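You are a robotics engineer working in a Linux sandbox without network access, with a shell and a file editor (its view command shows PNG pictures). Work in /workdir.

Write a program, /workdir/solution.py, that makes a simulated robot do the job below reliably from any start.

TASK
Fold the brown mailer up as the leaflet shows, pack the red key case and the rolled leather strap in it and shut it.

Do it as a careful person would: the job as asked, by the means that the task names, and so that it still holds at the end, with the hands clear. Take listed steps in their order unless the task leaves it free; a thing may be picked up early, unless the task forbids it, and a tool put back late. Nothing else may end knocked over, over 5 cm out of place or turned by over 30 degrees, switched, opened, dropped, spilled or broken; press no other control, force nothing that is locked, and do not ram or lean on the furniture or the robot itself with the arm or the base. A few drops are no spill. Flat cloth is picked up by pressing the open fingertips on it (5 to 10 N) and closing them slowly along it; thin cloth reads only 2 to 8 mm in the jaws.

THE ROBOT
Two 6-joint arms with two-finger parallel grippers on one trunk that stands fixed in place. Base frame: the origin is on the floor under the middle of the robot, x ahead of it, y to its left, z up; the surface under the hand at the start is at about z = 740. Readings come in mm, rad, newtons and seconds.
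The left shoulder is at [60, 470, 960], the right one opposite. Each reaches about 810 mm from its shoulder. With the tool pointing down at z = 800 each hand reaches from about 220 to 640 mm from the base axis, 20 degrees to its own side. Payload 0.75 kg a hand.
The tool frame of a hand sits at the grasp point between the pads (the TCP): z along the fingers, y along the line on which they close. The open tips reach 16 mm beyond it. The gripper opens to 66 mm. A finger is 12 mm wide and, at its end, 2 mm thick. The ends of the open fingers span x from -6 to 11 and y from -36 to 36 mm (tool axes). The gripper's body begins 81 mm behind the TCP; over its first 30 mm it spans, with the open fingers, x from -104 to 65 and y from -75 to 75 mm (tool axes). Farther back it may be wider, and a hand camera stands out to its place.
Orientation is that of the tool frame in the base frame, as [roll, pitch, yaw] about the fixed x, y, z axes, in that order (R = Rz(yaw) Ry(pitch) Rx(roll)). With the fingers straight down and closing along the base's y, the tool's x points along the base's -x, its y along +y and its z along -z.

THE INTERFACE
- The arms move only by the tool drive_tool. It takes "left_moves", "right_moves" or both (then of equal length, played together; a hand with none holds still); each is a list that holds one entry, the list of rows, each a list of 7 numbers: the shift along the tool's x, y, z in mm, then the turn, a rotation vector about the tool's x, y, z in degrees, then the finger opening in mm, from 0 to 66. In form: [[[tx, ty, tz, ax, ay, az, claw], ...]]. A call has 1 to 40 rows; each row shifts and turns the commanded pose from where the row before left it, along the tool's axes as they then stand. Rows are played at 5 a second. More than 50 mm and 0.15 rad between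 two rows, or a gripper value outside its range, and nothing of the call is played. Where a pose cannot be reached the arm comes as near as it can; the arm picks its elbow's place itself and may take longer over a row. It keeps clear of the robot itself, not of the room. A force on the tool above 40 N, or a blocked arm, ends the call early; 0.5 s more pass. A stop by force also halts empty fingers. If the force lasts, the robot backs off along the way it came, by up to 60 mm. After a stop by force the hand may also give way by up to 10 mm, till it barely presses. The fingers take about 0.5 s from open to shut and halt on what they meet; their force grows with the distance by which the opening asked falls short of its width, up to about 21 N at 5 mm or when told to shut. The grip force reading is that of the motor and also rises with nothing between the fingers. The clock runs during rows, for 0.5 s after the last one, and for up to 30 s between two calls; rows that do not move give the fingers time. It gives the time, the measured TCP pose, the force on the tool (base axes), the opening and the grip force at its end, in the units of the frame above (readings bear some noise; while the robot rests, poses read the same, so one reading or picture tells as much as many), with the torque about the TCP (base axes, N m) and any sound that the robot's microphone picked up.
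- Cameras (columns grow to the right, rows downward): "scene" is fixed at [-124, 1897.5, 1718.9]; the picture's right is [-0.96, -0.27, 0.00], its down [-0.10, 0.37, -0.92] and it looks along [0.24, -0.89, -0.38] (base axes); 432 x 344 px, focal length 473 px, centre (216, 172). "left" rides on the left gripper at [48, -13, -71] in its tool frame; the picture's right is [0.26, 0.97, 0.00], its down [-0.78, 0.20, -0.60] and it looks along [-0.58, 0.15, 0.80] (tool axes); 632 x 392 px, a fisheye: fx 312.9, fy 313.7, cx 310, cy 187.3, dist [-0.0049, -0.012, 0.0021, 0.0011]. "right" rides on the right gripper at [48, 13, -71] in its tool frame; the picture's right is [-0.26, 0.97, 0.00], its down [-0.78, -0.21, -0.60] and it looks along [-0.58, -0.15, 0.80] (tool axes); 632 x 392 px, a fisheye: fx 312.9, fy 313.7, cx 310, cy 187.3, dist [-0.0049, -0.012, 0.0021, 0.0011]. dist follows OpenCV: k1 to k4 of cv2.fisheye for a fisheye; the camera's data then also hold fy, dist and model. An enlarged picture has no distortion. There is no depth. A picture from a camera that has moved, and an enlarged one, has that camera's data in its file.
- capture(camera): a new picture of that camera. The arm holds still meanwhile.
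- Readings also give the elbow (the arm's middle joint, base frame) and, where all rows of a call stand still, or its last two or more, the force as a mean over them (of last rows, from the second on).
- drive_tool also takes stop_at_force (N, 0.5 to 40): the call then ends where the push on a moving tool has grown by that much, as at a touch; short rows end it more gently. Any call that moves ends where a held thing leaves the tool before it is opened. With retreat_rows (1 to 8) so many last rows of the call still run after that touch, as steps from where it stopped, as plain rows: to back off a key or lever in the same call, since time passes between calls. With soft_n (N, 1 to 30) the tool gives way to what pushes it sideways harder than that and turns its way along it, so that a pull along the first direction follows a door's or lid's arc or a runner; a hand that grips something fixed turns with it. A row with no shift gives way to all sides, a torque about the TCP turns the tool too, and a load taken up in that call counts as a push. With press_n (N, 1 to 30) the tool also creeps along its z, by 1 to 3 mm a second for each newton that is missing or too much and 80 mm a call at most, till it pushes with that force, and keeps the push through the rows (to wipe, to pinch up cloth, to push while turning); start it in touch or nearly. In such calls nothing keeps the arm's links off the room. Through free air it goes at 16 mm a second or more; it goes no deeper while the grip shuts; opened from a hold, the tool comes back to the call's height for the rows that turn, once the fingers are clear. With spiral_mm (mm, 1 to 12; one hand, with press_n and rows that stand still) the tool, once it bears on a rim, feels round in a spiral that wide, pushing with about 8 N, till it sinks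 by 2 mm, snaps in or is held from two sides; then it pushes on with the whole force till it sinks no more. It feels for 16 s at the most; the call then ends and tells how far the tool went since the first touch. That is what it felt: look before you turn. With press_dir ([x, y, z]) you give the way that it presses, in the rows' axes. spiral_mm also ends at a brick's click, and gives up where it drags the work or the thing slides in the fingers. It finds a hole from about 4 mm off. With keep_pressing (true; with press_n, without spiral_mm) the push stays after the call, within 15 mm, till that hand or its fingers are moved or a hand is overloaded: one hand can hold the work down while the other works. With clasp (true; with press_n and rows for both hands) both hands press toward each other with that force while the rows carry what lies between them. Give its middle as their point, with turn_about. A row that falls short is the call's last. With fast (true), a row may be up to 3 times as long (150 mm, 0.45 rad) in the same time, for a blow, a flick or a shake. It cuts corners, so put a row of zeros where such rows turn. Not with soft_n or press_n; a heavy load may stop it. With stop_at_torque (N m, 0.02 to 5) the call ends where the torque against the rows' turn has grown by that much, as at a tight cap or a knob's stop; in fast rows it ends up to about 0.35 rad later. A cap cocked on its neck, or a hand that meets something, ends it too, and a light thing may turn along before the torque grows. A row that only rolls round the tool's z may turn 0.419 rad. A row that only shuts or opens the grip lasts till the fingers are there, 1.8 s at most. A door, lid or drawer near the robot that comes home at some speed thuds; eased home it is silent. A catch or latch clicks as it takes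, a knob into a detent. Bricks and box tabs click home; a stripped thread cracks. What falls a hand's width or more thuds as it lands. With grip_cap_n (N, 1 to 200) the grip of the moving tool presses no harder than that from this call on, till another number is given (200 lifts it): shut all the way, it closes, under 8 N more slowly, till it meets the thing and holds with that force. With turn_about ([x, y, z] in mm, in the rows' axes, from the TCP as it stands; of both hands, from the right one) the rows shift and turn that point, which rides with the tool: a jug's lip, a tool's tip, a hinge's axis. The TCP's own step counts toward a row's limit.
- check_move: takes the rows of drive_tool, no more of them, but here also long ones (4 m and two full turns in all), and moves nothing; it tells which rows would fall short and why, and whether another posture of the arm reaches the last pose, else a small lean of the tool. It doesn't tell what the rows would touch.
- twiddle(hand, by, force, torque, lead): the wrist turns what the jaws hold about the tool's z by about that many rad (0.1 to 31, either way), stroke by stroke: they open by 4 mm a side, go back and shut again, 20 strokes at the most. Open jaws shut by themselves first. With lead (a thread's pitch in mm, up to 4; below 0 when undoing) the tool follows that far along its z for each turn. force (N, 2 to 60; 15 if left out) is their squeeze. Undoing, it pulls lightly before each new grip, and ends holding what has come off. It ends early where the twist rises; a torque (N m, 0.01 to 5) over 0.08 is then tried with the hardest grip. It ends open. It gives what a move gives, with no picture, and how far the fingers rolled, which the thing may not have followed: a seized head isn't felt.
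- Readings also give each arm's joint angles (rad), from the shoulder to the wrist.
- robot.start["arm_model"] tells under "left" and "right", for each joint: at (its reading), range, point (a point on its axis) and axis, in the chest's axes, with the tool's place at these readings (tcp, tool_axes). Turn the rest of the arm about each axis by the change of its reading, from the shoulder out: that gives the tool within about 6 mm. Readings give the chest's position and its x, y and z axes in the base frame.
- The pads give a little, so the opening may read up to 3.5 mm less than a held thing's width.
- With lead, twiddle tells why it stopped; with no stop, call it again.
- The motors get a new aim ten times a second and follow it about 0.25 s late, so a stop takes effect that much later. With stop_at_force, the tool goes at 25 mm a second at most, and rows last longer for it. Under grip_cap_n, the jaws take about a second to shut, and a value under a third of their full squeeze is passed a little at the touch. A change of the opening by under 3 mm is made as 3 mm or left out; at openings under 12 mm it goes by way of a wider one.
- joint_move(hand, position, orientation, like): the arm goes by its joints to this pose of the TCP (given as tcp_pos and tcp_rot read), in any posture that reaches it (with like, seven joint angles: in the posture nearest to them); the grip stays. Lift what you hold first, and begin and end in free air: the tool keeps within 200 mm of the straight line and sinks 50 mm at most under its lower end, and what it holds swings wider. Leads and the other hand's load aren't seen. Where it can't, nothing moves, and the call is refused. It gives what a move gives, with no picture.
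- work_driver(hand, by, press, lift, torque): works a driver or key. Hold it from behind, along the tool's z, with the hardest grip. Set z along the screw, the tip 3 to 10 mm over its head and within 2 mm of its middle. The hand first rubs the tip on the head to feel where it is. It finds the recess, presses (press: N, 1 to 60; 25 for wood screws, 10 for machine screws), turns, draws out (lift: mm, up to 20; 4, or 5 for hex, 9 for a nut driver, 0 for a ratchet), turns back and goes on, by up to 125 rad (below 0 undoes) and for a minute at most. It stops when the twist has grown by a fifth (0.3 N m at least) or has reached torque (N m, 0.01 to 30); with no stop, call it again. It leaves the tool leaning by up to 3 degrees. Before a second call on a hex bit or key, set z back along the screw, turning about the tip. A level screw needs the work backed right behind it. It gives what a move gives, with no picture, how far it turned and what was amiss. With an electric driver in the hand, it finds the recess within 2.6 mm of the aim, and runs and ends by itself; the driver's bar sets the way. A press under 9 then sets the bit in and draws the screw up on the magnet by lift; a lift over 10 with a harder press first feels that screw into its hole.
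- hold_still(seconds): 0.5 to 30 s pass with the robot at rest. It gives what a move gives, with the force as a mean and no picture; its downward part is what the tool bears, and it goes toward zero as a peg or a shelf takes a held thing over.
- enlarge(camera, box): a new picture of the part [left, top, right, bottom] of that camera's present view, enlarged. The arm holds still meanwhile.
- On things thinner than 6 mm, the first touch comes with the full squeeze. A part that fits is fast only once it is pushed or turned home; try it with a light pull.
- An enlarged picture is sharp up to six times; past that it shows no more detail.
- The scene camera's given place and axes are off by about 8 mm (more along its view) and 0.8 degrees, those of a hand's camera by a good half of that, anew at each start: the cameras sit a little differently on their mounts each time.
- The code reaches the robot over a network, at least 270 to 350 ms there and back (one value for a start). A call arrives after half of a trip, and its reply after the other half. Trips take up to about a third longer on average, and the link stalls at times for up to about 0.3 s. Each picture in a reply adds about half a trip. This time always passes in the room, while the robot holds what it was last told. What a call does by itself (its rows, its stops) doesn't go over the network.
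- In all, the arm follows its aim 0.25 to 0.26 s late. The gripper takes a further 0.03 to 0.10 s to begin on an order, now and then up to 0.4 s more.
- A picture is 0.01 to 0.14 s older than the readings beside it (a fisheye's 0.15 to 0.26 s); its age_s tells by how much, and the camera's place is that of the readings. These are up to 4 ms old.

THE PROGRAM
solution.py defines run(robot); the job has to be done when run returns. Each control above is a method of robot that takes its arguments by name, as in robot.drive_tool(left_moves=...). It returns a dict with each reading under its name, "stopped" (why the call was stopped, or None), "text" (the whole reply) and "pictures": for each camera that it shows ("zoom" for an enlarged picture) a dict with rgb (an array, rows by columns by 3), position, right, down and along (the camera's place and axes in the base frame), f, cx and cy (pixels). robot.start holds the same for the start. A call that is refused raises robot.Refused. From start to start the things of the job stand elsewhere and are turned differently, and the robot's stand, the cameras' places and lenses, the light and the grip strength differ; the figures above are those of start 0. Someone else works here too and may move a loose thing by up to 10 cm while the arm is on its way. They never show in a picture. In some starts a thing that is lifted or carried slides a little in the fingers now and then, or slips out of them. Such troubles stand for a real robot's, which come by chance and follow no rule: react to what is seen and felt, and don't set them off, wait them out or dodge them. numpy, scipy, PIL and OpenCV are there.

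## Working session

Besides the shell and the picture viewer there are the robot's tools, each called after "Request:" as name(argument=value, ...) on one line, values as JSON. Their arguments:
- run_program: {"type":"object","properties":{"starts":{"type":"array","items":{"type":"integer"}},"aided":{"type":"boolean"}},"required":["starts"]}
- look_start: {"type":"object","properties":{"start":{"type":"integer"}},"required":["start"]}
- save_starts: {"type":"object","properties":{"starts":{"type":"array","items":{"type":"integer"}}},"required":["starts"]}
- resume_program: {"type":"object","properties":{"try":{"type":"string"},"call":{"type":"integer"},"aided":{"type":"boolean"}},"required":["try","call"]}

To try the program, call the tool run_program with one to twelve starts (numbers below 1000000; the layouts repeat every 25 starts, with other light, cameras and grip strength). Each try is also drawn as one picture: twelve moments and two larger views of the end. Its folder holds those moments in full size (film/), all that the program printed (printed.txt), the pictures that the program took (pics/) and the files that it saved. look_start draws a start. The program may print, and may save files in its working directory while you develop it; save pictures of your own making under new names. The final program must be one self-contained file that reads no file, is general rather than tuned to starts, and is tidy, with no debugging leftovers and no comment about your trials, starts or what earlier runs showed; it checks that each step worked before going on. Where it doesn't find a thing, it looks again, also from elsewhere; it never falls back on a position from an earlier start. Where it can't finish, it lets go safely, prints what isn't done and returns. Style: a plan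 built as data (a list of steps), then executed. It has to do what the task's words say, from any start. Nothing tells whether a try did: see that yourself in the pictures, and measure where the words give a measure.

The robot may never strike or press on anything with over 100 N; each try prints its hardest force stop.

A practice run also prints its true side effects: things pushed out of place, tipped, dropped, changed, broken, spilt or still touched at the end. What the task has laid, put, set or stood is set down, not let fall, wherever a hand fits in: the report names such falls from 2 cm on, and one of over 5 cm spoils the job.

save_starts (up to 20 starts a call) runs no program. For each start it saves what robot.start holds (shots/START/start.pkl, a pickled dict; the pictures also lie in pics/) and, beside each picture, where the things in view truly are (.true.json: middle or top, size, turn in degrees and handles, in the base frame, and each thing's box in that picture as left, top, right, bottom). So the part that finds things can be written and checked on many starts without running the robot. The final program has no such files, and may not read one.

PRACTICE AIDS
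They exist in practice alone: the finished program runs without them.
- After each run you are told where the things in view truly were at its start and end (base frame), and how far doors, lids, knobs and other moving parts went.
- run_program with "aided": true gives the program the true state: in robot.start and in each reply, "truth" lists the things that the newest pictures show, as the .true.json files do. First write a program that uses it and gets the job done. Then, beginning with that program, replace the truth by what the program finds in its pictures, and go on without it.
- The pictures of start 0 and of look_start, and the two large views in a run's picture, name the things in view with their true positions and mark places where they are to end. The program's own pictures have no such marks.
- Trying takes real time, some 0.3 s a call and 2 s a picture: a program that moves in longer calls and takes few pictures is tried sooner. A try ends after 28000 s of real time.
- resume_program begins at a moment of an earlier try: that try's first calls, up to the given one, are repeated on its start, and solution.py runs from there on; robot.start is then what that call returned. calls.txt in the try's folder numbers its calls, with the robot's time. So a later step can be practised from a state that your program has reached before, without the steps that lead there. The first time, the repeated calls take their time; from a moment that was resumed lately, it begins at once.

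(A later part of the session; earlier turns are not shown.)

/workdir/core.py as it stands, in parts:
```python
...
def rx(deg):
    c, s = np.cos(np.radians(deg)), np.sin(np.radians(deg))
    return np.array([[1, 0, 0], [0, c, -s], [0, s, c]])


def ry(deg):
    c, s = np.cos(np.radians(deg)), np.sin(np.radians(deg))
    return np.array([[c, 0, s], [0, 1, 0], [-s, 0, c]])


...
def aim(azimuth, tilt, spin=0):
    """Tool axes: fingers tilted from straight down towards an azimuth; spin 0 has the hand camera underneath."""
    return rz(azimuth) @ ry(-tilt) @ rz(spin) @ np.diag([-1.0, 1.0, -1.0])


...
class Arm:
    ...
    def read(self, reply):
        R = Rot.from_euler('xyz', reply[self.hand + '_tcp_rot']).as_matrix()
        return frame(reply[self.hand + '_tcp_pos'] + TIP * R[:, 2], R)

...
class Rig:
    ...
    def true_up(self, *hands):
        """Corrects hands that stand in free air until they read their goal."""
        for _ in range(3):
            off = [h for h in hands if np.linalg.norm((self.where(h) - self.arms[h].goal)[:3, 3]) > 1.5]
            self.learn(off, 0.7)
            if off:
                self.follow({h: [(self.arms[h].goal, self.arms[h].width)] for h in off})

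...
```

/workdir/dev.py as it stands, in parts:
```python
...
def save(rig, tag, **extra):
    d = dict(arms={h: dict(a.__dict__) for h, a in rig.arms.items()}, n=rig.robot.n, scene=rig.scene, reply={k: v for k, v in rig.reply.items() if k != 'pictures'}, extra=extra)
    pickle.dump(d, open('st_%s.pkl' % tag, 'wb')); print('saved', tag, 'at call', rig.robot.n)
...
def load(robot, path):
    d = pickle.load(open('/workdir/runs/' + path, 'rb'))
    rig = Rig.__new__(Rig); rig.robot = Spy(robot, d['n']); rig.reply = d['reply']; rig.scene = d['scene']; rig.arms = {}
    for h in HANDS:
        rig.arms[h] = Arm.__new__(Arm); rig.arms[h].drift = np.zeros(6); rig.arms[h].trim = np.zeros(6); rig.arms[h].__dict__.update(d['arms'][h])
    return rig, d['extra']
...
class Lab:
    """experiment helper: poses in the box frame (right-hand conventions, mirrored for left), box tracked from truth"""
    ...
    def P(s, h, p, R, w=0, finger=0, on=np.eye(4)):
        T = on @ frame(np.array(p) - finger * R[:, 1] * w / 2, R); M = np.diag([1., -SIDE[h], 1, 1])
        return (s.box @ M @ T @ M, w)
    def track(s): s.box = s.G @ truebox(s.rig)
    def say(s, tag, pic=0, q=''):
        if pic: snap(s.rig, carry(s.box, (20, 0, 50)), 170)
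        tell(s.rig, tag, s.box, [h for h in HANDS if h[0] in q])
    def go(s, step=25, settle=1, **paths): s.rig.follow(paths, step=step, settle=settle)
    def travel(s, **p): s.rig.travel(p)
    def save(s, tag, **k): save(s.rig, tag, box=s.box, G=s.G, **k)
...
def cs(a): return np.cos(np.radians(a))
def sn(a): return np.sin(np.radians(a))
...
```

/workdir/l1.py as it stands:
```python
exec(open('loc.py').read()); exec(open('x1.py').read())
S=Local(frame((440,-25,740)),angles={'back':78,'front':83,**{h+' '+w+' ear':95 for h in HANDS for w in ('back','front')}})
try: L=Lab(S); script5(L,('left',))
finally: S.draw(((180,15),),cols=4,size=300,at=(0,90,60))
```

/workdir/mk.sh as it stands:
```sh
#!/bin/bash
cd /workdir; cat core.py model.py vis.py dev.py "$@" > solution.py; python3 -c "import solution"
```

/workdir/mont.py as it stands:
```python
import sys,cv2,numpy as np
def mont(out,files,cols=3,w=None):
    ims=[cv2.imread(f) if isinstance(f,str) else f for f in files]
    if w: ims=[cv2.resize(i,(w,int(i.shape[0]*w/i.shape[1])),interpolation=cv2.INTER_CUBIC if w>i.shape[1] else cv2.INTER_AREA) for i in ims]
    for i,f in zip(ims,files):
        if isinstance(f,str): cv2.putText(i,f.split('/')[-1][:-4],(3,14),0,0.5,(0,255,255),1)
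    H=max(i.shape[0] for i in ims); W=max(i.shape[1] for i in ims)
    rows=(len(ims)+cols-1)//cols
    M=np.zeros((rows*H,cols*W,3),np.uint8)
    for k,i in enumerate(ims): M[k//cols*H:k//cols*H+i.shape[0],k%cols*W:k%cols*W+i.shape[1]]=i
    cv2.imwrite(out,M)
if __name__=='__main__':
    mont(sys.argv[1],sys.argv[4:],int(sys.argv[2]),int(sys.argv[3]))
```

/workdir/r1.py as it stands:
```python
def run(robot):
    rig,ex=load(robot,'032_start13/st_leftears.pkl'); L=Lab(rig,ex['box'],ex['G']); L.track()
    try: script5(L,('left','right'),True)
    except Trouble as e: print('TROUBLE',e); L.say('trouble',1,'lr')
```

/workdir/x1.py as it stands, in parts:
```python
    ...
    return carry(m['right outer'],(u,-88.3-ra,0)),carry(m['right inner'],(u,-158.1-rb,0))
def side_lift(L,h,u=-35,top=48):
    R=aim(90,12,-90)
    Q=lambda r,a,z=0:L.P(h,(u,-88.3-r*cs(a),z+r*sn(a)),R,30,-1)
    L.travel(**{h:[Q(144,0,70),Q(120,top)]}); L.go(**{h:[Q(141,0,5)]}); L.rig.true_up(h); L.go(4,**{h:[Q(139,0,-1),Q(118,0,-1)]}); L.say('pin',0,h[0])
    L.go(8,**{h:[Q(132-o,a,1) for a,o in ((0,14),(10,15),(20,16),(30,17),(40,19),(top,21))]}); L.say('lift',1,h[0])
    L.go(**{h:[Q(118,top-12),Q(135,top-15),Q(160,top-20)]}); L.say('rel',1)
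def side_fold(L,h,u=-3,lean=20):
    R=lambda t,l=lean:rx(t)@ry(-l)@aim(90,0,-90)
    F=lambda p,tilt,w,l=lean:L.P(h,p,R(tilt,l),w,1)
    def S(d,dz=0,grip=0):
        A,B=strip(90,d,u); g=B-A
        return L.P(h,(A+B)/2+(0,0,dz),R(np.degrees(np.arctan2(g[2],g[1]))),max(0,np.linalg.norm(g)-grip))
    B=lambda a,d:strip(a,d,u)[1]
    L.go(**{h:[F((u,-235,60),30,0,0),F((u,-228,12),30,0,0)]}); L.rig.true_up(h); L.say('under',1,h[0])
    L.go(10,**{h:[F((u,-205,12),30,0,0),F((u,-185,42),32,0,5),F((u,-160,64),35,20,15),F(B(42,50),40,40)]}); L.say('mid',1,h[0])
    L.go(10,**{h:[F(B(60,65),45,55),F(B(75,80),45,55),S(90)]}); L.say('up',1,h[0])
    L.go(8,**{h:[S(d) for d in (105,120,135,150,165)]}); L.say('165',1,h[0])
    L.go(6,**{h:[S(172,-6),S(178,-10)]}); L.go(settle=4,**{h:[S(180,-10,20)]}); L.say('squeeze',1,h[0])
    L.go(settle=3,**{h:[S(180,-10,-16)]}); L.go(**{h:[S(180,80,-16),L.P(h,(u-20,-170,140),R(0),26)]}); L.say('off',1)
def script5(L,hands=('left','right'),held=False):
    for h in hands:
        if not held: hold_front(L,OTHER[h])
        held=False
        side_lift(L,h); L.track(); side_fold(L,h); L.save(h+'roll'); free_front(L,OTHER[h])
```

Request:
resume_program(try="032_start13", call=179, aided=true)

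```text
start 13: the program ran to its end; ended at 476 s after 41 calls; force stops 0; side effects: order box front is still touched; picture: runs/034_start13/film.png
truly, at the start (base frame, mm): brown mailer middle [320.0, -93.0, 741.0], turned -85.0 degrees; red key case middle [383.0, -435.0, 748.0], turned 19.0 degrees; brown mailer inside top [324.0, -93.0, 743.0], turned -85.0 degrees; rolled leather strap middle [370.0, 283.0, 751.0], turned -90.0 degrees; brown mailer right inner wall middle [337.0, -281.0, 741.0], turned to 0.0 degrees (shut 90.0, open 0.0); brown mailer right wall top middle [334.0, -247.0, 741.0], turned to 0.0 degrees (shut 90.0, open 0.0); brown mailer right outer wall middle [331.0, -213.0, 741.0], turned to -0.0 degrees (shut 90.0, open 0.0); brown mailer right back ear middle [414.0, -193.0, 741.0], turned to 0.0 degrees (shut 90.0, open 0.0); brown mailer left back ear middle [393.0, 23.0, 741.0], turned to 0.0 degrees (shut 90.0, open 0.0); brown mailer left outer wall middle [308.0, 26.0, 741.0], turned to -0.0 degrees (shut 90.0, open 0.0); brown mailer left wall top middle [305.0, 61.0, 741.0], turned to 0.0 degrees (shut 90.0, open 0.0); brown mailer right front ear middle [246.0, -209.0, 741.0], turned to -0.0 degrees (shut 90.0, open 0.0); brown mailer left inner wall middle [302.0, 95.0, 741.0], turned to 0.0 degrees (shut 90.0, open 0.0); brown mailer left lid wing middle [479.0, 23.0, 741.0], turned to 0.0 degrees (shut 90.0, open 0.0); brown mailer back wall middle [405.0, -85.0, 741.0], turned to -0.0 degrees (shut 90.0, open 0.0); brown mailer left front ear middle [226.0, 7.0, 741.0], turned to -0.0 degrees (shut 90.0, open 0.0)
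truly, at the end (base frame, mm): brown mailer middle [463.0, -27.0, 741.0], turned -87.0 degrees; red key case middle [383.0, -435.0, 748.0], turned 19.0 degrees; brown mailer inside top [467.0, -27.0, 743.0], turned -87.0 degrees; rolled leather strap middle [370.0, 283.0, 751.0], turned -90.0 degrees; brown mailer front wall middle [409.0, -30.0, 773.0], turned to 89.6 degrees (shut 90.0, open 0.0); brown mailer left front ear middle [428.0, 55.0, 772.0], turned to 91.9 degrees (shut 90.0, open 0.0); brown mailer right inner wall middle [474.0, -214.0, 759.0], turned to 0.2 degrees (shut 90.0, open 0.0); brown mailer left back ear middle [497.0, 58.0, 777.0], turned to 95.5 degrees (shut 90.0, open 0.0); brown mailer left outer wall middle [456.0, 93.0, 742.0], turned to 0.0 degrees (shut 90.0, open 0.0); brown mailer right wall top middle [472.0, -181.0, 748.0], turned to 14.2 degrees (shut 90.0, open 0.0); brown mailer back wall middle [525.0, -24.0, 772.0], turned to 75.7 degrees (shut 90.0, open 0.0); brown mailer right front ear middle [437.0, -112.0, 772.0], turned to 94.4 degrees (shut 90.0, open 0.0); brown mailer left wall top middle [454.0, 127.0, 742.0], turned to 7.1 degrees (shut 90.0, open 0.0); brown mailer right outer wall middle [470.0, -147.0, 744.0], turned to 4.6 degrees (shut 90.0, open 0.0); brown mailer right back ear middle [506.0, -108.0, 777.0], turned to 94.5 degrees (shut 90.0, open 0.0); brown mailer lid middle [545.0, -22.0, 853.0], turned to -0.1 degrees (shut 90.0, open 0.0)
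truly, parts that move: brown mailer right inner wall turns from 90 (shut) to 0 (open) degrees: 0 at the start, 0 to 14.2 on the way, 0.2 at the end; brown mailer right wall top turns from 90 (shut) to 0 (open) degrees: 0 at the start, 0 to 35.9 on the way, 14.2 at the end; brown mailer right outer wall turns from 90 (shut) to 0 (open) degrees: -0 at the start, -0 to 21.7 on the way, 4.6 at the end; brown mailer right back ear turns from 90 (shut) to 0 (open) degrees: 0 at the start, 0 to 94.6 on the way, 94.5 at the end; brown mailer left back ear turns from 90 (shut) to 0 (open) degrees: 0 at the start, 0 to 95.5 on the way, 95.5 at the end; brown mailer left outer wall turns from 90 (shut) to 0 (open) degrees: -0 at the start, -0 to 0.2 on the way, 0 at the end; brown mailer left wall top turns from 90 (shut) to 0 (open) degrees: 0 at the start, 0 to 7.1 on the way, 7.1 at the end; brown mailer right front ear turns from 90 (shut) to 0 (open) degrees: -0 at the start, -0 to 94.5 on the way, 94.4 at the end
[183 407s] pin box [458.0, -28.0, 741.0] 2.0 t0  back~77 front~89 | l tip [-28.1 204.3   3.4] err [ 6.9 12.7  1.2] F [-9.4 14.3 10.1] w 31.2
[185 411s] lift box [459.0, -28.0, 741.0] 2.0 t0 Ltop=7 back~77 front~89 lid~77 | l tip [-32.6 149.4  88.3] err [2.4 1.5 1.7] F [-6.7  6.8  0.9] w 29.6
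[187 414s] rel box [458.0, -28.0, 741.0] 2.0 t0 Ltop=7 back~77 front~89
[190 418s] under box [458.0, -28.0, 741.0] 2.0 t0 Ltop=7 back~77 front~89 | l tip [ -3.7 227.2  11.5] err [-0.7 -0.8 -0.5] F [ 3.8 -1.3  0.4] w 0.0
[192 422s] mid box [458.0, -28.0, 741.0] 2.0 t0 Ltop=7 back~77 front~89 lid~77 | l tip [ -3.8 154.   71.7] err [-0.8  0.7 -1.4] F [ 7.5 -4.8 -5.6] w 40.0
[194 426s] up box [458.0, -28.0, 741.0] 2.0 t0 Ltop=7 back~77 front~89 lid~77 | l tip [-3.3 70.8 49.9] err [-0.3  2.2  0.2] F [-4.2  6.2  4.8] w 60.0
[196 429s] 165 box [458.0, -28.0, 741.0] 2.0 t0 Ltop=7 back~77 front~89 lid~77 | l tip [-1.6 79.  33. ] err [ 1.4 -1.3  3.3] F [-6.   9.6  2.6] w 19.2
[199 433s] squeeze box [458.0, -27.0, 741.0] 2.0 t0 Ltop=7 back~77 front~89 lid~77 | l tip [-0.6 84.2 22.2] err [ 2.4 -0.7  3.7] F [-6.8 10.7  2.9] w 2.0
[202 438s] off box [458.0, -27.0, 741.0] 2.0 t0 Ltop=7 back~77 front~89 lid~77
saved leftroll at call 202
[205 445s] free box [458.0, -27.0, 741.0] 3.0 t0 Ltop=7 back~77 front~83 lid~77
[211 458s] clamp box [459.0, -28.0, 741.0] 3.0 t0 Ltop=7 back~76 front~89 lid~76 | l tip [-52.8  33.   35. ] err [ 1.2 -2.   4. ] F [-6.7  7.5  7. ] w 2.0
[215 468s] pin box [463.0, -27.0, 741.0] 3.0 t0 Ltop=7 back~76 front~89 | r tip [ -30.3 -205.2    2.7] err [  4.7 -13.6   0.5] F [-10.5  -9.2   6.4] w 30.8
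[217 472s] lift box [463.0, -27.0, 741.0] 3.0 t0 Ltop=7 Rinner=14 Router=22 Rtop=36 back~76 front~90 lid~76 | r tip [ -31.7 -154.8   86.2] err [ 3.3 -6.9 -0.4] F [-0.3 -2.  -4.7] w 30.4
[219 475s] rel box [463.0, -27.0, 741.0] 3.0 t0 Ltop=7 Router=5 Rtop=14 back~76 front~89
TROUBLE the right hand cannot reach [ 448. -251.  817.], joints [  20.   37.   38. -153.  -49. -179.]
[220 475s] trouble box [463.0, -27.0, 741.0] 3.0 t0 Ltop=7 Router=5 Rtop=14 back~76 front~89 | l tip [-54.3  33.5  34.9] err [ 4.7 -1.8  3.9] F [-2.7  3.1  5.5] w 2.0 | r tip [ -37.  -217.2   78.2] err [ 2.  -1.5 -0. ] F [ 9.9  3.7 -3.9] w 30.0
```

```bash
cd /workdir; python3 - <<'E'
s=open('x1.py').read()
i=s.index('def side_lift'); j=s.index('def side_fold')
s=s[:i]+'''def side_lift(L,h,u=-35,top=80):
    R=aim(90,12,-90)
    Q=lambda r,a,z=0:L.P(h,(u,-152-r*cs(a),z+r*sn(a)),R,30,-1)
    L.travel(**{h:[Q(80,0,70),Q(50,top),L.P(h,(0,-70,50),rx(45)@ry(-20)@aim(90,0,-90)),L.P(h,(0,-85,25),ry(-20)@aim(90,0,-90))]}); L.go(**{h:[Q(77,0,5)]}); L.rig.true_up(h); L.go(4,**{h:[Q(75,0,-1),Q(54,0,-1)]}); L.say('pin',0,h[0])
    for part in (((0,15),(12,15),(25,15)),((40,14),(55,12)),((68,10),(top,9))):
        L.go(8,**{h:[Q(68-o,a,1) for a,o in part]}); L.say('lift',1,h[0])
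    L.go(**{h:[Q(66,65),Q(78,50),Q(95,35)]}); L.say('rel',1)
'''+s[j:]
s=s.replace("F((u,-228,12),30,0,0)]","F((u,-226,8),30,0,0)]").replace("[F((u,-205,12),30,0,0),F((u,-185,42),32,0,5)","[F((u,-195,8),30,0,0),F((u,-178,38),32,0,5)")
open('x1.py','w').write(s)
E
python3 l1.py | grep -v '^   ' | sed 's/LfrontE=9. LbackE=9. //; s/RfrontE=9. RbackE=9. //' | cut -c1-150 | head -9; ./mk.sh x1.py r1.py
```

```text
clamp     box [440.6 -25.   -0. ] y-0.1 t0 front=90 back=74 | Rf+1~front:22 Rf-1~front:23 | 
pin       box [441.8 -24.9  -0. ] y-0.1 t0 front=90 back=74 | Lf+1~Linner:1 Lf+1~table:36 Rf+1~front:22 Rf-1~front:24 | 
lift      box [443.4 -29.   -0. ] y-0.2 t0 front=90 back=74 Louter=10 | Lf+1~Linner:13 Lf+1~table:30 Rf+1~front:22 Rf-1~front:23 | 
lift      box [445.6 -32.9   0.1] y-0.2 t0 front=90 back=74 Louter=21 | Lf+1~Linner:19 Rf+1~front:21 Rf-1~front:24 | 
lift      box [447.9 -38.5   0.4] y-0.6 t0 front=90 back=74 Louter=27 | Lf+1~Linner:29 Rf+1~front:22 Rf-1~front:23 | 
rel       box [443.4 -31.    0.7] y-0.3 t1 front=89 back=72 Louter=6 | Lf+1~Linner:28 Rf+1~front:26 Rf-1~front:26 | 
under     box [443.5 -31.    0.6] y-0.3 t1 front=89 back=72 Louter=6 | Rf+1~front:21 Rf-1~front:21 | 
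mid       box [443.1 -33.    0.7] y-0.1 t1 front=89 back=71 Louter=41 Ltop=23 Linner=28 | Lf-1~Linner:23 Rf+1~front:23 Rf-1~front:26 | 
up        box [443.3 -33.1   0.6] y-0.2 t1 front=89 back=70 Louter=90 Ltop=50 Linner=41 | Lf-1~Linner:1 Rf+1~front:25 Rf-1~front:27 | 
```

Request:
resume_program(try="032_start13", call=179, aided=true)

```text
start 13: the program ran to its end; ended at 528 s after 70 calls; force stops 0; side effects: none; picture: runs/035_start13/film.png
truly, at the start (base frame, mm): brown mailer middle [320.0, -93.0, 741.0], turned -85.0 degrees; red key case middle [383.0, -435.0, 748.0], turned 19.0 degrees; brown mailer inside top [324.0, -93.0, 743.0], turned -85.0 degrees; rolled leather strap middle [370.0, 283.0, 751.0], turned -90.0 degrees; brown mailer right inner wall middle [337.0, -281.0, 741.0], turned to 0.0 degrees (shut 90.0, open 0.0); brown mailer right wall top middle [334.0, -247.0, 741.0], turned to 0.0 degrees (shut 90.0, open 0.0); brown mailer right outer wall middle [331.0, -213.0, 741.0], turned to -0.0 degrees (shut 90.0, open 0.0); brown mailer right back ear middle [414.0, -193.0, 741.0], turned to 0.0 degrees (shut 90.0, open 0.0); brown mailer left back ear middle [393.0, 23.0, 741.0], turned to 0.0 degrees (shut 90.0, open 0.0); brown mailer left outer wall middle [308.0, 26.0, 741.0], turned to -0.0 degrees (shut 90.0, open 0.0); brown mailer left wall top middle [305.0, 61.0, 741.0], turned to 0.0 degrees (shut 90.0, open 0.0); brown mailer right front ear middle [246.0, -209.0, 741.0], turned to -0.0 degrees (shut 90.0, open 0.0); brown mailer left inner wall middle [302.0, 95.0, 741.0], turned to 0.0 degrees (shut 90.0, open 0.0); brown mailer left lid wing middle [479.0, 23.0, 741.0], turned to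 0.0 degrees (shut 90.0, open 0.0); brown mailer back wall middle [405.0, -85.0, 741.0], turned to -0.0 degrees (shut 90.0, open 0.0); brown mailer left front ear middle [226.0, 7.0, 741.0], turned to -0.0 degrees (shut 90.0, open 0.0)
truly, at the end (base frame, mm): brown mailer middle [445.0, -30.0, 741.0], turned -94.0 degrees; red key case middle [383.0, -435.0, 748.0], turned 19.0 degrees; brown mailer inside top [449.0, -30.0, 743.0], turned -94.0 degrees; rolled leather strap middle [370.0, 283.0, 751.0], turned -90.0 degrees; brown mailer left inner wall middle [453.0, 100.0, 816.0], turned to 66.6 degrees (shut 90.0, open 0.0); brown mailer right inner wall middle [438.0, -133.0, 814.0], turned to 71.6 degrees (shut 90.0, open 0.0); brown mailer right wall top middle [437.0, -159.0, 794.0], turned to 25.0 degrees (shut 90.0, open 0.0); brown mailer right lid wing middle [518.0, -135.0, 854.0], turned to 0.1 degrees (shut 90.0, open 0.0); brown mailer left wall top middle [454.0, 109.0, 785.0], turned to 3.2 degrees (shut 90.0, open 0.0); brown mailer left front ear middle [416.0, 55.0, 774.0], turned to 94.2 degrees (shut 90.0, open 0.0); brown mailer right outer wall middle [438.0, -138.0, 766.0], turned to 50.9 degrees (shut 90.0, open 0.0); brown mailer right front ear middle [405.0, -112.0, 774.0], turned to 90.0 degrees (shut 90.0, open 0.0); brown mailer left outer wall middle [452.0, 82.0, 762.0], turned to 40.4 degrees (shut 90.0, open 0.0); brown mailer right back ear middle [477.0, -118.0, 776.0], turned to 88.8 degrees (shut 90.0, open 0.0); brown mailer left lid wing middle [530.0, 65.0, 854.0], turned to 0.1 degrees (shut 90.0, open 0.0); brown mailer left back ear middle [487.0, 50.0, 776.0], turned to 95.5 degrees (shut 90.0, open 0.0)
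truly, parts that move: brown mailer right inner wall turns from 90 (shut) to 0 (open) degrees: 0 at the start, 0 to 123.6 on the way, 71.6 at the end; brown mailer right wall top turns from 90 (shut) to 0 (open) degrees: 0 at the start, 0 to 52.3 on the way, 25 at the end; brown mailer right outer wall turns from 90 (shut) to 0 (open) degrees: -0 at the start, -0 to 90.4 on the way, 50.9 at the end; brown mailer right back ear turns from 90 (shut) to 0 (open) degrees: 0 at the start, 0 to 94.6 on the way, 88.8 at the end; brown mailer left back ear turns from 90 (shut) to 0 (open) degrees: 0 at the start, 0 to 119.2 on the way, 95.5 at the end; brown mailer left outer wall turns from 90 (shut) to 0 (open) degrees: -0 at the start, -0.1 to 91.4 on the way, 40.4 at the end; brown mailer left wall top turns from 90 (shut) to 0 (open) degrees: 0 at the start, 0 to 15.3 on the way, 3.2 at the end; brown mailer right front ear turns from 90 (shut) to 0 (open) degrees: -0 at the start, -0 to 94.5 on the way, 90 at the end
outer=52 Ltop=3 back~80 front~89 lid~80
saved leftroll at call 208
[211 455s] free box [458.0, -25.0, 741.0] 3.0 t0 Linner=67 Louter=52 Ltop=3 back~79 front~83 lid~78
[219 470s] clamp box [447.0, -33.0, 743.0] -1.0 t1 Linner=73 Louter=41 Ltop=3 back~76 front~89 lid~76 | l tip [-63.8  25.4  32. ] err [-9.8 -9.6  1. ] F [-1.6  0.4  5.9] w 2.0
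[224 487s] pin box [451.0, -30.0, 742.0] -1.0 t0 Linner=72 Louter=41 Ltop=3 back~76 front~89 | r tip [ -28.6 -202.     3.1] err [  6.4 -10.7   1. ] F [-9.  -9.9  7.8] w 31.2
[226 490s] lift box [452.0, -29.0, 741.0] -1.0 t0 Linner=72 Louter=41 Ltop=3 Rinner=6 Router=3 Rtop=6 back~76 front~89 | r tip [ -27.8 -199.3   23. ] err [  7.2 -13.9  -3.6] F [-1.2 -8.  -5.2] w 31.2
[228 492s] lift box [452.0, -29.0, 741.0] -1.0 t0 Linner=72 Louter=41 Ltop=3 Rinner=26 Router=10 Rtop=15 back~76 front~89 | r tip [ -30.4 -173.9   50.8] err [ 4.6 -4.4  0.8] F [ 0.5 -2.9 -2.8] w 30.4
[230 494s] lift box [453.0, -29.0, 741.0] -1.0 t0 Linner=72 Louter=41 Ltop=3 Rinner=39 Router=13 Rtop=19 back~76 front~89 | r tip [ -30.8 -151.7   61.5] err [ 4.2 -4.2 -0.7] F [-7.6 -7.9  1.2] w 30.4
[232 497s] rel box [453.0, -29.0, 741.0] -1.0 t0 Linner=72 Louter=41 Ltop=3 Rinner=16 Rtop=5 back~76 front~89
[234 500s] under box [453.0, -29.0, 741.0] -1.0 t0 Linner=72 Louter=41 Ltop=3 Rinner=16 Rtop=5 back~76 front~89 | r tip [  -2.4 -225.1    8.4] err [0.6 0.9 0.4] F [-6.2 -3.   4.7] w 0.0
[236 504s] mid box [458.0, -25.0, 741.0] 0.0 t0 Linner=72 Louter=41 Ltop=3 Rinner=52 Router=28 Rtop=19 back~76 front~89 lid~76 | r tip [   1.  -157.1   71.3] err [ 4.  -3.8 -1.8] F [ 9.9  2.  -5.1] w 39.6
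[238 508s] up box [458.0, -25.0, 741.0] 0.0 t0 Linner=72 Louter=41 Ltop=3 Rinner=79 Router=85 Rtop=20 back~76 front~89 lid~76 | r tip [ -1.  -69.1  50.3] err [ 2.  -0.5  0.6] F [-4.8 -4.8  5.4] w 60.0
[240 512s] 165 box [458.0, -25.0, 741.0] 0.0 t0 Linner=72 Louter=41 Ltop=3 Rinner=123 Router=90 Rtop=34 back~76 front~88 | r tip [ -0.8 -74.3  36.3] err [2.2 6.  6.5] F [-5.  -7.2  7.3] w 21.2
[243 517s] squeeze box [459.0, -24.0, 741.0] 0.0 t0 Linner=72 Louter=41 Ltop=3 Rinner=123 Router=90 Rtop=52 back~77 front~88 | r tip [  1.  -78.4  32.4] err [ 4.   6.5 13.9] F [-10.7 -12.8  20.2] w 10.4
[246 522s] off box [452.0, -30.0, 742.0] -1.0 t0 Linner=72 Louter=41 Ltop=3 Rinner=72 Router=51 Rtop=25 back~78 front~89 lid~78
saved rightroll at call 246
[249 528s] free box [445.0, -30.0, 741.0] -4.0 t0 Linner=67 Louter=40 Ltop=3 Rinner=72 Router=51 Rtop=25 back~77 front~83 lid~77
```

```bash
cd /workdir; head -n 12 runs/035_start13/printed.txt | cut -c1-230; ls runs/035_start13/pics; cd runs/035_start13/pics; python3 /workdir/mont.py /workdir/pics/m.png 3 420 $(ls *zoom.png | tail -n 6)
```

```text
[184 408s] pin box [458.0, -28.0, 741.0] 2.0 t0  back~77 front~89 | l tip [-28.5 204.4   3.4] err [ 6.5 13.   1.3] F [-8.7 13.9  9.1] w 31.2
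[186 410s] lift box [459.0, -29.0, 741.0] 2.0 t0 Linner=6 Louter=3 Ltop=6 back~77 front~89 | l tip [-26.8 202.3  23. ] err [ 8.2 16.9 -3.5] F [-0.   7.5 -5.9] w 31.2
[188 412s] lift box [460.0, -31.0, 741.0] 1.0 t0 Linner=32 Ltop=15 back~77 front~89 lid~77 | l tip [-24.  183.3  52.1] err [11.  13.9  2.1] F [-1.2  7.2 -1.4] w 30.8
[190 415s] lift box [460.0, -31.0, 742.0] 1.0 t0 Linner=67 Ltop=11 back~77 front~89 lid~77 | l tip [-24.7 154.2  67.9] err [10.3  6.6  5.6] F [-5.6  8.2  5.9] w 30.0
[192 417s] rel box [456.0, -26.0, 741.0] 3.0 t0 Linner=32 Ltop=2 back~77 front~89
[196 423s] under box [456.0, -26.0, 741.0] 3.0 t0 Linner=32 Ltop=2 back~77 front~89 | l tip [ -3.1 226.2   6.6] err [-0.1  0.2 -1.4] F [ 8.1 -3.6 -6.2] w 0.0
[198 427s] mid box [456.0, -26.0, 741.0] 3.0 t0 Linner=59 Louter=32 Ltop=11 back~77 front~89 lid~77 | l tip [ -1.2 158.6  72. ] err [ 1.8  5.2 -1.1] F [ 7.1 -3.6 -5.5] w 39.6
[200 431s] up box [461.0, -31.0, 741.0] 1.0 t0 Linner=92 Louter=74 Ltop=12 back~77 front~89 lid~77 | l tip [ 2.5 74.  53.5] err [5.5 5.4 3.8] F [-3.3  6.3  6.1] w 60.0
[202 435s] 165 box [460.0, -31.0, 741.0] 1.0 t0 LbackE=119 LfrontE=114 Linner=109 Louter=91 Ltop=3 back~80 front~89 lid~80 | l tip [ 4.3 68.2 57.8] err [  7.3 -12.1  28.1] F [-6.8  7.3 17.5] w 33.6
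[205 439s] squeeze box [461.0, -31.0, 741.0] 1.0 t0 LbackE=115 LfrontE=129 Linner=110 Louter=91 Ltop=4 back~81 front~89 lid~81 | l tip [ 4.4 67.4 58.7] err [  7.4 -17.5  40.2] F [-13.7  14.9  28.6] w 32.4
[208 449s] off box [455.0, -25.0, 741.0] 3.0 t0 Linner=67 Louter=52 Ltop=3 back~80 front~89 lid~80
saved leftroll at call 208
229_zoom.json
229_zoom.png
231_zoom.json
231_zoom.png
234_zoom.json
234_zoom.png
236_zoom.json
236_zoom.png
240_zoom.json
240_zoom.png
242_zoom.json
242_zoom.png
244_zoom.json
244_zoom.png
246_zoom.json
246_zoom.png
250_zoom.json
250_zoom.png
253_zoom.json
253_zoom.png
273_zoom.json
273_zoom.png
275_zoom.json
275_zoom.png
277_zoom.json
277_zoom.png
279_zoom.json
279_zoom.png
281_zoom.json
281_zoom.png
283_zoom.json
283_zoom.png
285_zoom.json
285_zoom.png
287_zoom.json
287_zoom.png
291_zoom.json
291_zoom.png
294_zoom.json
294_zoom.png
```

View /workdir/pics/m.png

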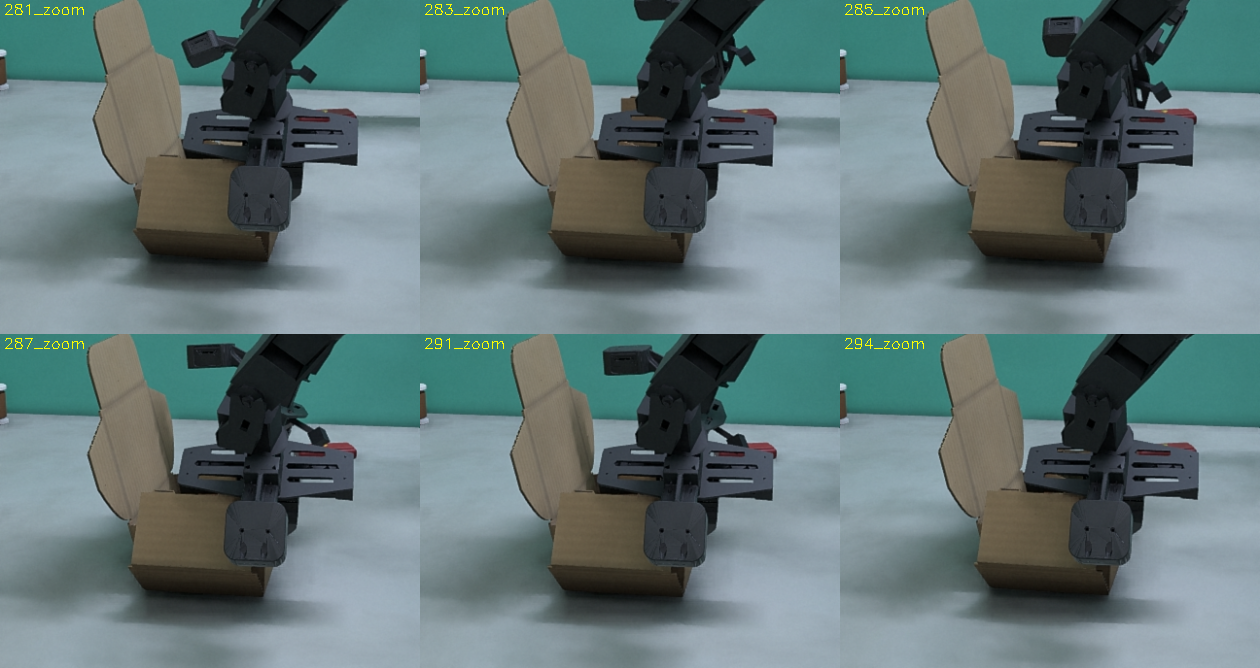

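```bash
cd /workdir; python3 - <<'E'
s=open('x1.py').read()
i=s.index('def side_fold'); j=s.index('def script5')
s=s[:i]+'''def side_fold(L,h,u=-3,lean=20):
    R=lambda t,l=lean:rx(t)@ry(-l)@aim(90,0,-90)
    F=lambda o,z,tilt,w,l=lean:L.P(h,(u,-o,z),R(tilt,l),w,1)
    A=lambda o,z,tilt,w:L.P(h,(u,-o,z),R(tilt),w,-1)
    L.go(**{h:[F(235,60,30,0,0),F(226,7,30,0,0)]}); L.rig.true_up(h)
    L.go(10,**{h:[F(200,7,30,0,0),F(183,42,32,0,5),F(162,74,38,20,15),F(135,95,50,40)]}); L.say('mid',1,h[0])
    L.go(10,**{h:[F(100,106,60,58),A(93,47,68,62),A(87,46,74,60)]}); L.say('up',1,h[0])
    L.go(8,**{h:[A(87,46,74,42),A(87,46,55,42)]}); L.say('55',1,h[0])
    L.go(8,**{h:[A(87,46,35,42),A(87,46,15,42)]}); L.say('15',1,h[0])
    L.go(8,**{h:[A(88,38,0,34),A(89,26,0,22)]}); L.say('w22',1,h[0])
    L.go(6,**{h:[A(90,20,0,14)]}); L.say('w14',1,h[0]); L.go(settle=4,**{h:[A(85,18,0,0)]}); L.say('squeeze',1,h[0])
    L.go(4,**{h:[A(85,14,-10,0)]}); L.say('shear',1,h[0])
    L.go(settle=3,**{h:[A(98,20,0,26)]}); L.go(**{h:[A(98,110,0,26),A(180,140,0,26)]}); L.say('off',1)
'''+s[j:]
s=s.replace("side_lift(L,h); L.track(); side_fold","side_lift(L,h); L.track(); L.save(h+'lift'); side_fold")
s=s.replace("L.go(8,**{h:[Q(68-o,a,1) for a,o in part]}); L.say('lift',1,h[0])","L.go(8,**{h:[Q(68-o,a,1) for a,o in part]})")
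open('x1.py','w').write(s)
E
python3 l1.py | grep -v '^   ' | sed 's/LfrontE=9. LbackE=9. //; s/RfrontE=9. RbackE=9. //; s/Rf.1~front:[0-9]*//g' | cut -c1-200 | tail -n +3; sed -i "s/('left','right'),True/('left',),True/" r1.py; ./mk.sh x1.py r1.py
```

```text
rel       box [443.4 -31.    0.7] y-0.3 t1 front=89 back=72 Louter=6 | Lf+1~Linner:29 Lf+1~table:30   | 
mid       box [443.2 -32.4   0.6] y-0.3 t1 front=89 back=71 Louter=43 Ltop=24 Linner=28 | Lf-1~Linner:19   | 
up        box [444.7 -34.2   0.4] y-0.5 t0 front=90 back=70 Louter=90 Ltop=11 Linner=18 | Lf+1~Louter:7 Lf-1~Linner:1 LfrontE~Louter:4   | 
55        box [444.  -33.9   0.3] y-0.4 t0 front=90 back=70 Louter=90 Ltop=36 Linner=31 | Lf+1~Louter:5 Lf-1~Linner:1 LfrontE~Louter:3   | 
15        box [444.2 -34.1   0.2] y-0.4 t0 front=90 back=70 Louter=90 Ltop=59 Linner=54 | Lf+1~Louter:2 Lf-1~Linner:2 LbackE~Ltop:3 LfrontE~Louter:1   | 
w22       box [444.2 -34.1   0.1] y-0.4 t0 front=90 back=70 lid=-2 Louter=89 Ltop=56 Linner=105 | Lf+1~Louter:10 Lf-1~Linner:5 LbackE~Linner:28 LbackE~Ltop:46 LfrontE~Louter:1   | hands=14
w14       box [444.1 -34.    0.1] y-0.5 t0 front=90 back=70 lid=-2 Louter=89 Ltop=56 Linner=116 | Lf+1~Louter:10 Lf-1~Linner:6 LbackE~Linner:57 LbackE~Ltop:98 LfrontE~Linner:5 LfrontE~Louter:1   | han
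squeeze   box [443.7 -33.1  -0. ] y-0.2 t0 front=90 back=73 Louter=89 Ltop=85 Linner=96 | Lf+1~Louter:33 Lf-1~Linner:41 Lf-1~Ltop:12 LbackE~Linner:72 LbackE~Ltop:233 LfrontE~Linner:14 LfrontE~Louter:1
shear     box [444.1 -33.8  -0.1] y-0.2 t0 front=90 back=77 Louter=90 Ltop=88 Linner=93 | Lf+1~Louter:28 Lf-1~Linner:39 Lf-1~Ltop:8 LbackE~Linner:40 LbackE~Ltop:211 LfrontE~Linner:14 LfrontE~Louter:1 
off       box [443.9 -33.5   0. ] y-0.2 t0 front=90 back=82 Louter=89 Ltop=89 Linner=90 | Lf+1~Louter:27 Lf-1~Linner:16 LbackE~Linner:9 LbackE~Louter:4 LbackE~Ltop:171 LfrontE~Linner:5 LfrontE~Louter:
free      box [443.  -38.3  -0. ] y-0.3 t0 front=84 back=82 Louter=89 Ltop=89 Linner=90 | LbackE~Ltop:7   floor~Linner:2 | 
```

Request:
resume_program(try="032_start13", call=179, aided=true)

```text
start 13: the program ran to its end; ended at 454 s after 33 calls; force stops 0; side effects: none; picture: runs/036_start13/film.png
truly, at the start (base frame, mm): brown mailer middle [320.0, -93.0, 741.0], turned -85.0 degrees; red key case middle [383.0, -435.0, 748.0], turned 19.0 degrees; brown mailer inside top [324.0, -93.0, 743.0], turned -85.0 degrees; rolled leather strap middle [370.0, 283.0, 751.0], turned -90.0 degrees; brown mailer right inner wall middle [337.0, -281.0, 741.0], turned to 0.0 degrees (shut 90.0, open 0.0); brown mailer right wall top middle [334.0, -247.0, 741.0], turned to 0.0 degrees (shut 90.0, open 0.0); brown mailer right outer wall middle [331.0, -213.0, 741.0], turned to -0.0 degrees (shut 90.0, open 0.0); brown mailer right back ear middle [414.0, -193.0, 741.0], turned to 0.0 degrees (shut 90.0, open 0.0); brown mailer left back ear middle [393.0, 23.0, 741.0], turned to 0.0 degrees (shut 90.0, open 0.0); brown mailer left outer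 wall middle [308.0, 26.0, 741.0], turned to -0.0 degrees (shut 90.0, open 0.0); brown mailer left wall top middle [305.0, 61.0, 741.0], turned to 0.0 degrees (shut 90.0, open 0.0); brown mailer right front ear middle [246.0, -209.0, 741.0], turned to -0.0 degrees (shut 90.0, open 0.0); brown mailer left inner wall middle [302.0, 95.0, 741.0], turned to 0.0 degrees (shut 90.0, open 0.0); brown mailer left lid wing middle [479.0, 23.0, 741.0], turned to 0.0 degrees (shut 90.0, open 0.0); brown mailer back wall middle [405.0, -85.0, 741.0], turned to -0.0 degrees (shut 90.0, open 0.0); brown mailer left front ear middle [226.0, 7.0, 741.0], turned to -0.0 degrees (shut 90.0, open 0.0)
truly, at the end (base frame, mm): brown mailer middle [458.0, -26.0, 741.0], turned -87.0 degrees; red key case middle [383.0, -435.0, 748.0], turned 19.0 degrees; brown mailer inside top [462.0, -25.0, 743.0], turned -87.0 degrees; rolled leather strap middle [370.0, 283.0, 751.0], turned -90.0 degrees; brown mailer left inner wall middle [449.0, 125.0, 821.0], turned to 3.9 degrees (shut 90.0, open 0.0); brown mailer left wall top middle [450.0, 105.0, 793.0], turned to 1.4 degrees (shut 90.0, open 0.0); brown mailer left lid wing middle [535.0, 79.0, 853.0], turned to 0.2 degrees (shut 90.0, open 0.0); brown mailer left outer wall middle [451.0, 83.0, 766.0], turned to 50.1 degrees (shut 90.0, open 0.0); brown mailer left front ear middle [419.0, 57.0, 774.0], turned to 89.9 degrees (shut 90.0, open 0.0); brown mailer right front ear middle [428.0, -110.0, 774.0], turned to 94.4 degrees (shut 90.0, open 0.0); brown mailer left back ear middle [491.0, 59.0, 777.0], turned to 95.4 degrees (shut 90.0, open 0.0); brown mailer right lid wing middle [546.0, -121.0, 853.0], turned to 0.1 degrees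 (shut 90.0, open 0.0); brown mailer right wall top middle [467.0, -180.0, 742.0], turned to -0.0 degrees (shut 90.0, open 0.0); brown mailer right inner wall middle [469.0, -214.0, 742.0], turned to -0.0 degrees (shut 90.0, open 0.0); brown mailer right outer wall middle [465.0, -145.0, 742.0], turned to 0.2 degrees (shut 90.0, open 0.0); brown mailer right back ear middle [501.0, -106.0, 777.0], turned to 94.5 degrees (shut 90.0, open 0.0)
truly, parts that move: brown mailer right inner wall turns from 90 (shut) to 0 (open) degrees: 0 at the start, 0 to 0 on the way, -0 at the end; brown mailer right wall top turns from 90 (shut) to 0 (open) degrees: 0 at the start, 0 to 0 on the way, -0 at the end; brown mailer right outer wall turns from 90 (shut) to 0 (open) degrees: -0 at the start, -0 to 0.3 on the way, 0.2 at the end; brown mailer right back ear turns from 90 (shut) to 0 (open) degrees: 0 at the start, 0 to 94.6 on the way, 94.5 at the end; brown mailer left back ear turns from 90 (shut) to 0 (open) degrees: 0 at the start, 0 to 95.5 on the way, 95.4 at the end; brown mailer left outer wall turns from 90 (shut) to 0 (open) degrees: -0 at the start, -0.1 to 90.6 on the way, 50.1 at the end; brown mailer left wall top turns from 90 (shut) to 0 (open) degrees: 0 at the start, -8.1 to 15.6 on the way, 1.4 at the end; brown mailer right front ear turns from 90 (shut) to 0 (open) degrees: -0 at the start, -0 to 94.5 on the way, 94.4 at the end
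[183 407s] pin box [459.0, -29.0, 741.0] 2.0 t0  back~77 front~89 | l tip [-27.6 204.1   3.3] err [ 7.4 12.8  1.1] F [-8.5 13.7  8.1] w 31.2
[188 414s] rel box [456.0, -26.0, 741.0] 3.0 t0 Linner=31 Ltop=2 back~77 front~89
saved leftlift at call 188
[192 422s] mid box [456.0, -26.0, 741.0] 3.0 t0 Linner=60 Louter=32 Ltop=12 back~77 front~89 lid~77 | l tip [ -1.5 151.5  78.9] err [ 1.5  3.7 -0.8] F [0.6 0.3 3.8] w 39.6
[194 426s] up box [465.0, -36.0, 741.0] 0.0 t0 Linner=-4 Louter=75 Ltop=-8 back~77 front~89 lid~77 | l tip [ 8.1 87.4 77.3] err [11.1  8.7  2.4] F [-1.7  6.1  5.7] w 60.0
[196 429s] 55 box [463.0, -34.0, 741.0] 1.0 t0 Linner=-12 Louter=78 Ltop=-4 back~77 front~89 lid~77 | l tip [ 1.4 81.2 62.4] err [ 4.4  6.3 -0.8] F [1.2 2.9 0. ] w 42.4
[198 433s] 15 box [462.0, -32.0, 741.0] 2.0 t0 Linner=2 Louter=87 back~77 front~89 lid~76 | l tip [ 0.3 66.9 54.3] err [3.3 0.2 2.8] F [-6.  10.   2.1] w 42.0
[200 435s] w22 box [464.0, -34.0, 741.0] 0.0 t0 Linner=13 Louter=90 Ltop=2 back~76 front~89 lid~76 | l tip [ 4.5 69.6 46.7] err [ 7.5 -8.4 20.7] F [-1.3 -1.9 18.1] w 23.2
[202 437s] w14 box [465.0, -35.0, 741.0] -1.0 t0 Linner=13 Louter=91 Ltop=-2 back~76 front~89 lid~76 | l tip [ 6.7 72.4 47.7] err [  9.7 -10.6  27.7] F [ 0.5 -2.5 17.8] w 15.6
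[204 440s] squeeze box [467.0, -37.0, 742.0] -1.0 t0 Linner=11 Louter=90 Ltop=-4 back~77 front~89 lid~77 | l tip [ 9.2 76.1 48.4] err [12.2 -8.9 30.4] F [ 3.1 -3.7 14.6] w 5.2
[206 442s] shear box [467.0, -37.0, 741.0] -1.0 t0 Linner=15 Louter=90 Ltop=5 back~76 front~89 lid~76 | l tip [ 9.7 75.9 47.6] err [12.7 -9.1 33.6] F [-12.5  17.9  27.3] w 6.4
[209 448s] off box [457.0, -26.0, 741.0] 3.0 t0 Linner=4 Louter=50 Ltop=1 back~76 front~89 lid~76
saved leftroll at call 209
[212 454s] free box [458.0, -26.0, 741.0] 3.0 t0 Linner=4 Louter=50 Ltop=1 back~76 front~83 lid~76
```

```bash
cd /workdir; python3 - <<'E'
s=open('x1.py').read()
i=s.index("    L.go(10,**{h:[F(200,7,30,0,0)"); j=s.index("    L.go(8,**{h:[A(87,46,35,42)")
s=s[:i]+'''    L.go(10,**{h:[F(208,7,30,0,0),F(196,15,30,0,0),F(183,30,32,0,5),F(168,50,34,10,10),F(136,75,42,30)]}); L.say('mid',1,h[0])
    L.go(10,**{h:[F(101,86,52,55),F(78,89,55,56),A(85,46,58,54)]}); L.say('up',1,h[0])
    L.go(8,**{h:[A(85,46,70,54),A(85,46,70,42)]}); L.say('relax',1,h[0]); L.go(8,**{h:[A(86,46,55,42)]}); L.say('55',1,h[0])
'''+s[j:]
open('x1.py','w').write(s)
E
cat > r1.py <<'E'
def run(robot):
    rig,ex=load(robot,'036_start13/st_leftlift.pkl'); L=Lab(rig,ex['box'],ex['G']); L.track()
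    try: side_fold(L,'left'); L.save('leftroll')
    except Trouble as e: print('TROUBLE',e); L.say('trouble',1,'lr')
E
./mk.sh x1.py r1.py
```

```text
(no output)
```

Request:
resume_program(try="036_start13", call=188, aided=true)

```text
start 13: the program ran to its end; ended at 440 s after 15 calls; force stops 0; side effects: order box front is still touched; order box left side is still touched; order box left inner is still touched; picture: runs/037_start13/film.png
truly, at the start (base frame, mm): brown mailer middle [320.0, -93.0, 741.0], turned -85.0 degrees; red key case middle [383.0, -435.0, 748.0], turned 19.0 degrees; brown mailer inside top [324.0, -93.0, 743.0], turned -85.0 degrees; rolled leather strap middle [370.0, 283.0, 751.0], turned -90.0 degrees; brown mailer right inner wall middle [337.0, -281.0, 741.0], turned to 0.0 degrees (shut 90.0, open 0.0); brown mailer right wall top middle [334.0, -247.0, 741.0], turned to 0.0 degrees (shut 90.0, open 0.0); brown mailer right outer wall middle [331.0, -213.0, 741.0], turned to -0.0 degrees (shut 90.0, open 0.0); brown mailer right back ear middle [414.0, -193.0, 741.0], turned to 0.0 degrees (shut 90.0, open 0.0); brown mailer left back ear middle [393.0, 23.0, 741.0], turned to 0.0 degrees (shut 90.0, open 0.0); brown mailer left outer wall middle [308.0, 26.0, 741.0], turned to -0.0 degrees (shut 90.0, open 0.0); brown mailer left wall top middle [305.0, 61.0, 741.0], turned to 0.0 degrees (shut 90.0, open 0.0); brown mailer right front ear middle [246.0, -209.0, 741.0], turned to -0.0 degrees (shut 90.0, open 0.0); brown mailer left inner wall middle [302.0, 95.0, 741.0], turned to 0.0 degrees (shut 90.0, open 0.0); brown mailer left lid wing middle [479.0, 23.0, 741.0], turned to 0.0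 degrees (shut 90.0, open 0.0); brown mailer back wall middle [405.0, -85.0, 741.0], turned to -0.0 degrees (shut 90.0, open 0.0); brown mailer left front ear middle [226.0, 7.0, 741.0], turned to -0.0 degrees (shut 90.0, open 0.0)
truly, at the end (base frame, mm): brown mailer middle [459.0, -29.0, 742.0], turned -88.0 degrees; red key case middle [383.0, -435.0, 748.0], turned 19.0 degrees; brown mailer inside top [463.0, -29.0, 743.0], turned -88.0 degrees; rolled leather strap middle [370.0, 283.0, 751.0], turned -90.0 degrees; brown mailer left inner wall middle [457.0, 45.0, 780.0], turned to 125.1 degrees (shut 90.0, open 0.0); brown mailer left outer wall middle [457.0, 59.0, 773.0], turned to 90.4 degrees (shut 90.0, open 0.0); brown mailer left wall top middle [457.0, 57.0, 807.0], turned to 36.8 degrees (shut 90.0, open 0.0); brown mailer left front ear middle [426.0, 54.0, 772.0], turned to 92.0 degrees (shut 90.0, open 0.0); brown mailer left back ear middle [494.0, 57.0, 776.0], turned to 89.9 degrees (shut 90.0, open 0.0); brown mailer front wall middle [405.0, -31.0, 773.0], turned to 89.2 degrees (shut 90.0, open 0.0); brown mailer right front ear middle [431.0, -113.0, 772.0], turned to 94.4 degrees (shut 90.0, open 0.0); brown mailer right back ear middle [499.0, -111.0, 776.0], turned to 94.5 degrees (shut 90.0, open 0.0); brown mailer right outer wall middle [463.0, -149.0, 742.0], turned to 0.3 degrees (shut 90.0, open 0.0); brown mailer back wall middle [520.0, -27.0, 772.0], turned to 77.2 degrees (shut 90.0, open 0.0); brown mailer left lid wing middle [536.0, 74.0, 854.0], turned to 0.2 degrees (shut 90.0, open 0.0); brown mailer right wall top middle [464.0, -184.0, 742.0], turned to -0.0 degrees (shut 90.0, open 0.0)
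truly, parts that move: brown mailer right inner wall turns from 90 (shut) to 0 (open) degrees: 0 at the start, 0 to 0 on the way, 0 at the end; brown mailer right wall top turns from 90 (shut) to 0 (open) degrees: 0 at the start, 0 to 0 on the way, -0 at the end; brown mailer right outer wall turns from 90 (shut) to 0 (open) degrees: -0 at the start, -0 to 0.3 on the way, 0.3 at the end; brown mailer right back ear turns from 90 (shut) to 0 (open) degrees: 0 at the start, 0 to 94.6 on the way, 94.5 at the end; brown mailer left back ear turns from 90 (shut) to 0 (open) degrees: 0 at the start, 0 to 95.5 on the way, 89.9 at the end; brown mailer left outer wall turns from 90 (shut) to 0 (open) degrees: -0 at the start, -0.1 to 90.5 on the way, 90.4 at the end; brown mailer left wall top turns from 90 (shut) to 0 (open) degrees: 0 at the start, 0 to 36.8 on the way, 36.8 at the end; brown mailer right front ear turns from 90 (shut) to 0 (open) degrees: -0 at the start, -0 to 94.5 on the way, 94.4 at the end
[193 424s] mid box [456.0, -26.0, 741.0] 3.0 t0 Linner=66 Louter=27 Ltop=14 back~77 front~89 lid~77 | l tip [  0.6 153.8  63.7] err [ 3.6  6.7 -1.3] F [ 7.4 -2.6 -5.9] w 29.6
[195 427s] up box [456.0, -26.0, 741.0] 3.0 t0 Linner=50 Louter=90 Ltop=6 back~77 front~89 lid~77 | l tip [ 1.8 76.8 69.3] err [4.8 6.1 0.4] F [-4.   7.   6.4] w 55.2
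[197 429s] relax box [458.0, -28.0, 741.0] 2.0 t0 Linner=42 Louter=90 Ltop=5 back~77 front~89 lid~77 | l tip [ 0.1 83.1 66. ] err [3.1 5.3 0.2] F [0.9 2.1 4.9] w 42.4
[199 432s] 55 box [458.0, -28.0, 741.0] 2.0 t0 Linner=60 Louter=90 Ltop=10 back~77 front~89 lid~77 | l tip [ 0.5 78.5 65. ] err [3.5 4.6 1.8] F [ 0.3  2.4 -6. ] w 42.0
[201 436s] 15 box [458.0, -28.0, 741.0] 2.0 t0 Linner=97 Louter=90 Ltop=13 back~77 front~89 lid~77 | l tip [ 4.1 68.5 56.1] err [7.1 1.8 4.7] F [-5.7  9.1  3.1] w 42.0
  TEXT 202 ['stopped in row 7 (left hand): the held thing left the tool; the commanded pose is now the measured one']
TROUBLE the arm was stopped: stopped in row 7 (left hand): the held thing left the tool; the commanded pose is now the measured one
[203 440s] trouble box [459.0, -28.0, 741.0] 2.0 t0 Linner=124 Louter=90 Ltop=33 back~77 front~89 lid~77 | l tip [ 5.8 75.9 34.4] err [0. 0. 0.] F [ 3.4 -4.6  0.8] w 23.2 | r tip [-52.9 -35.9  34.9] err [10.4 -2.5  3.9] F [-2.4 -1.   0.9] w 2.0
```

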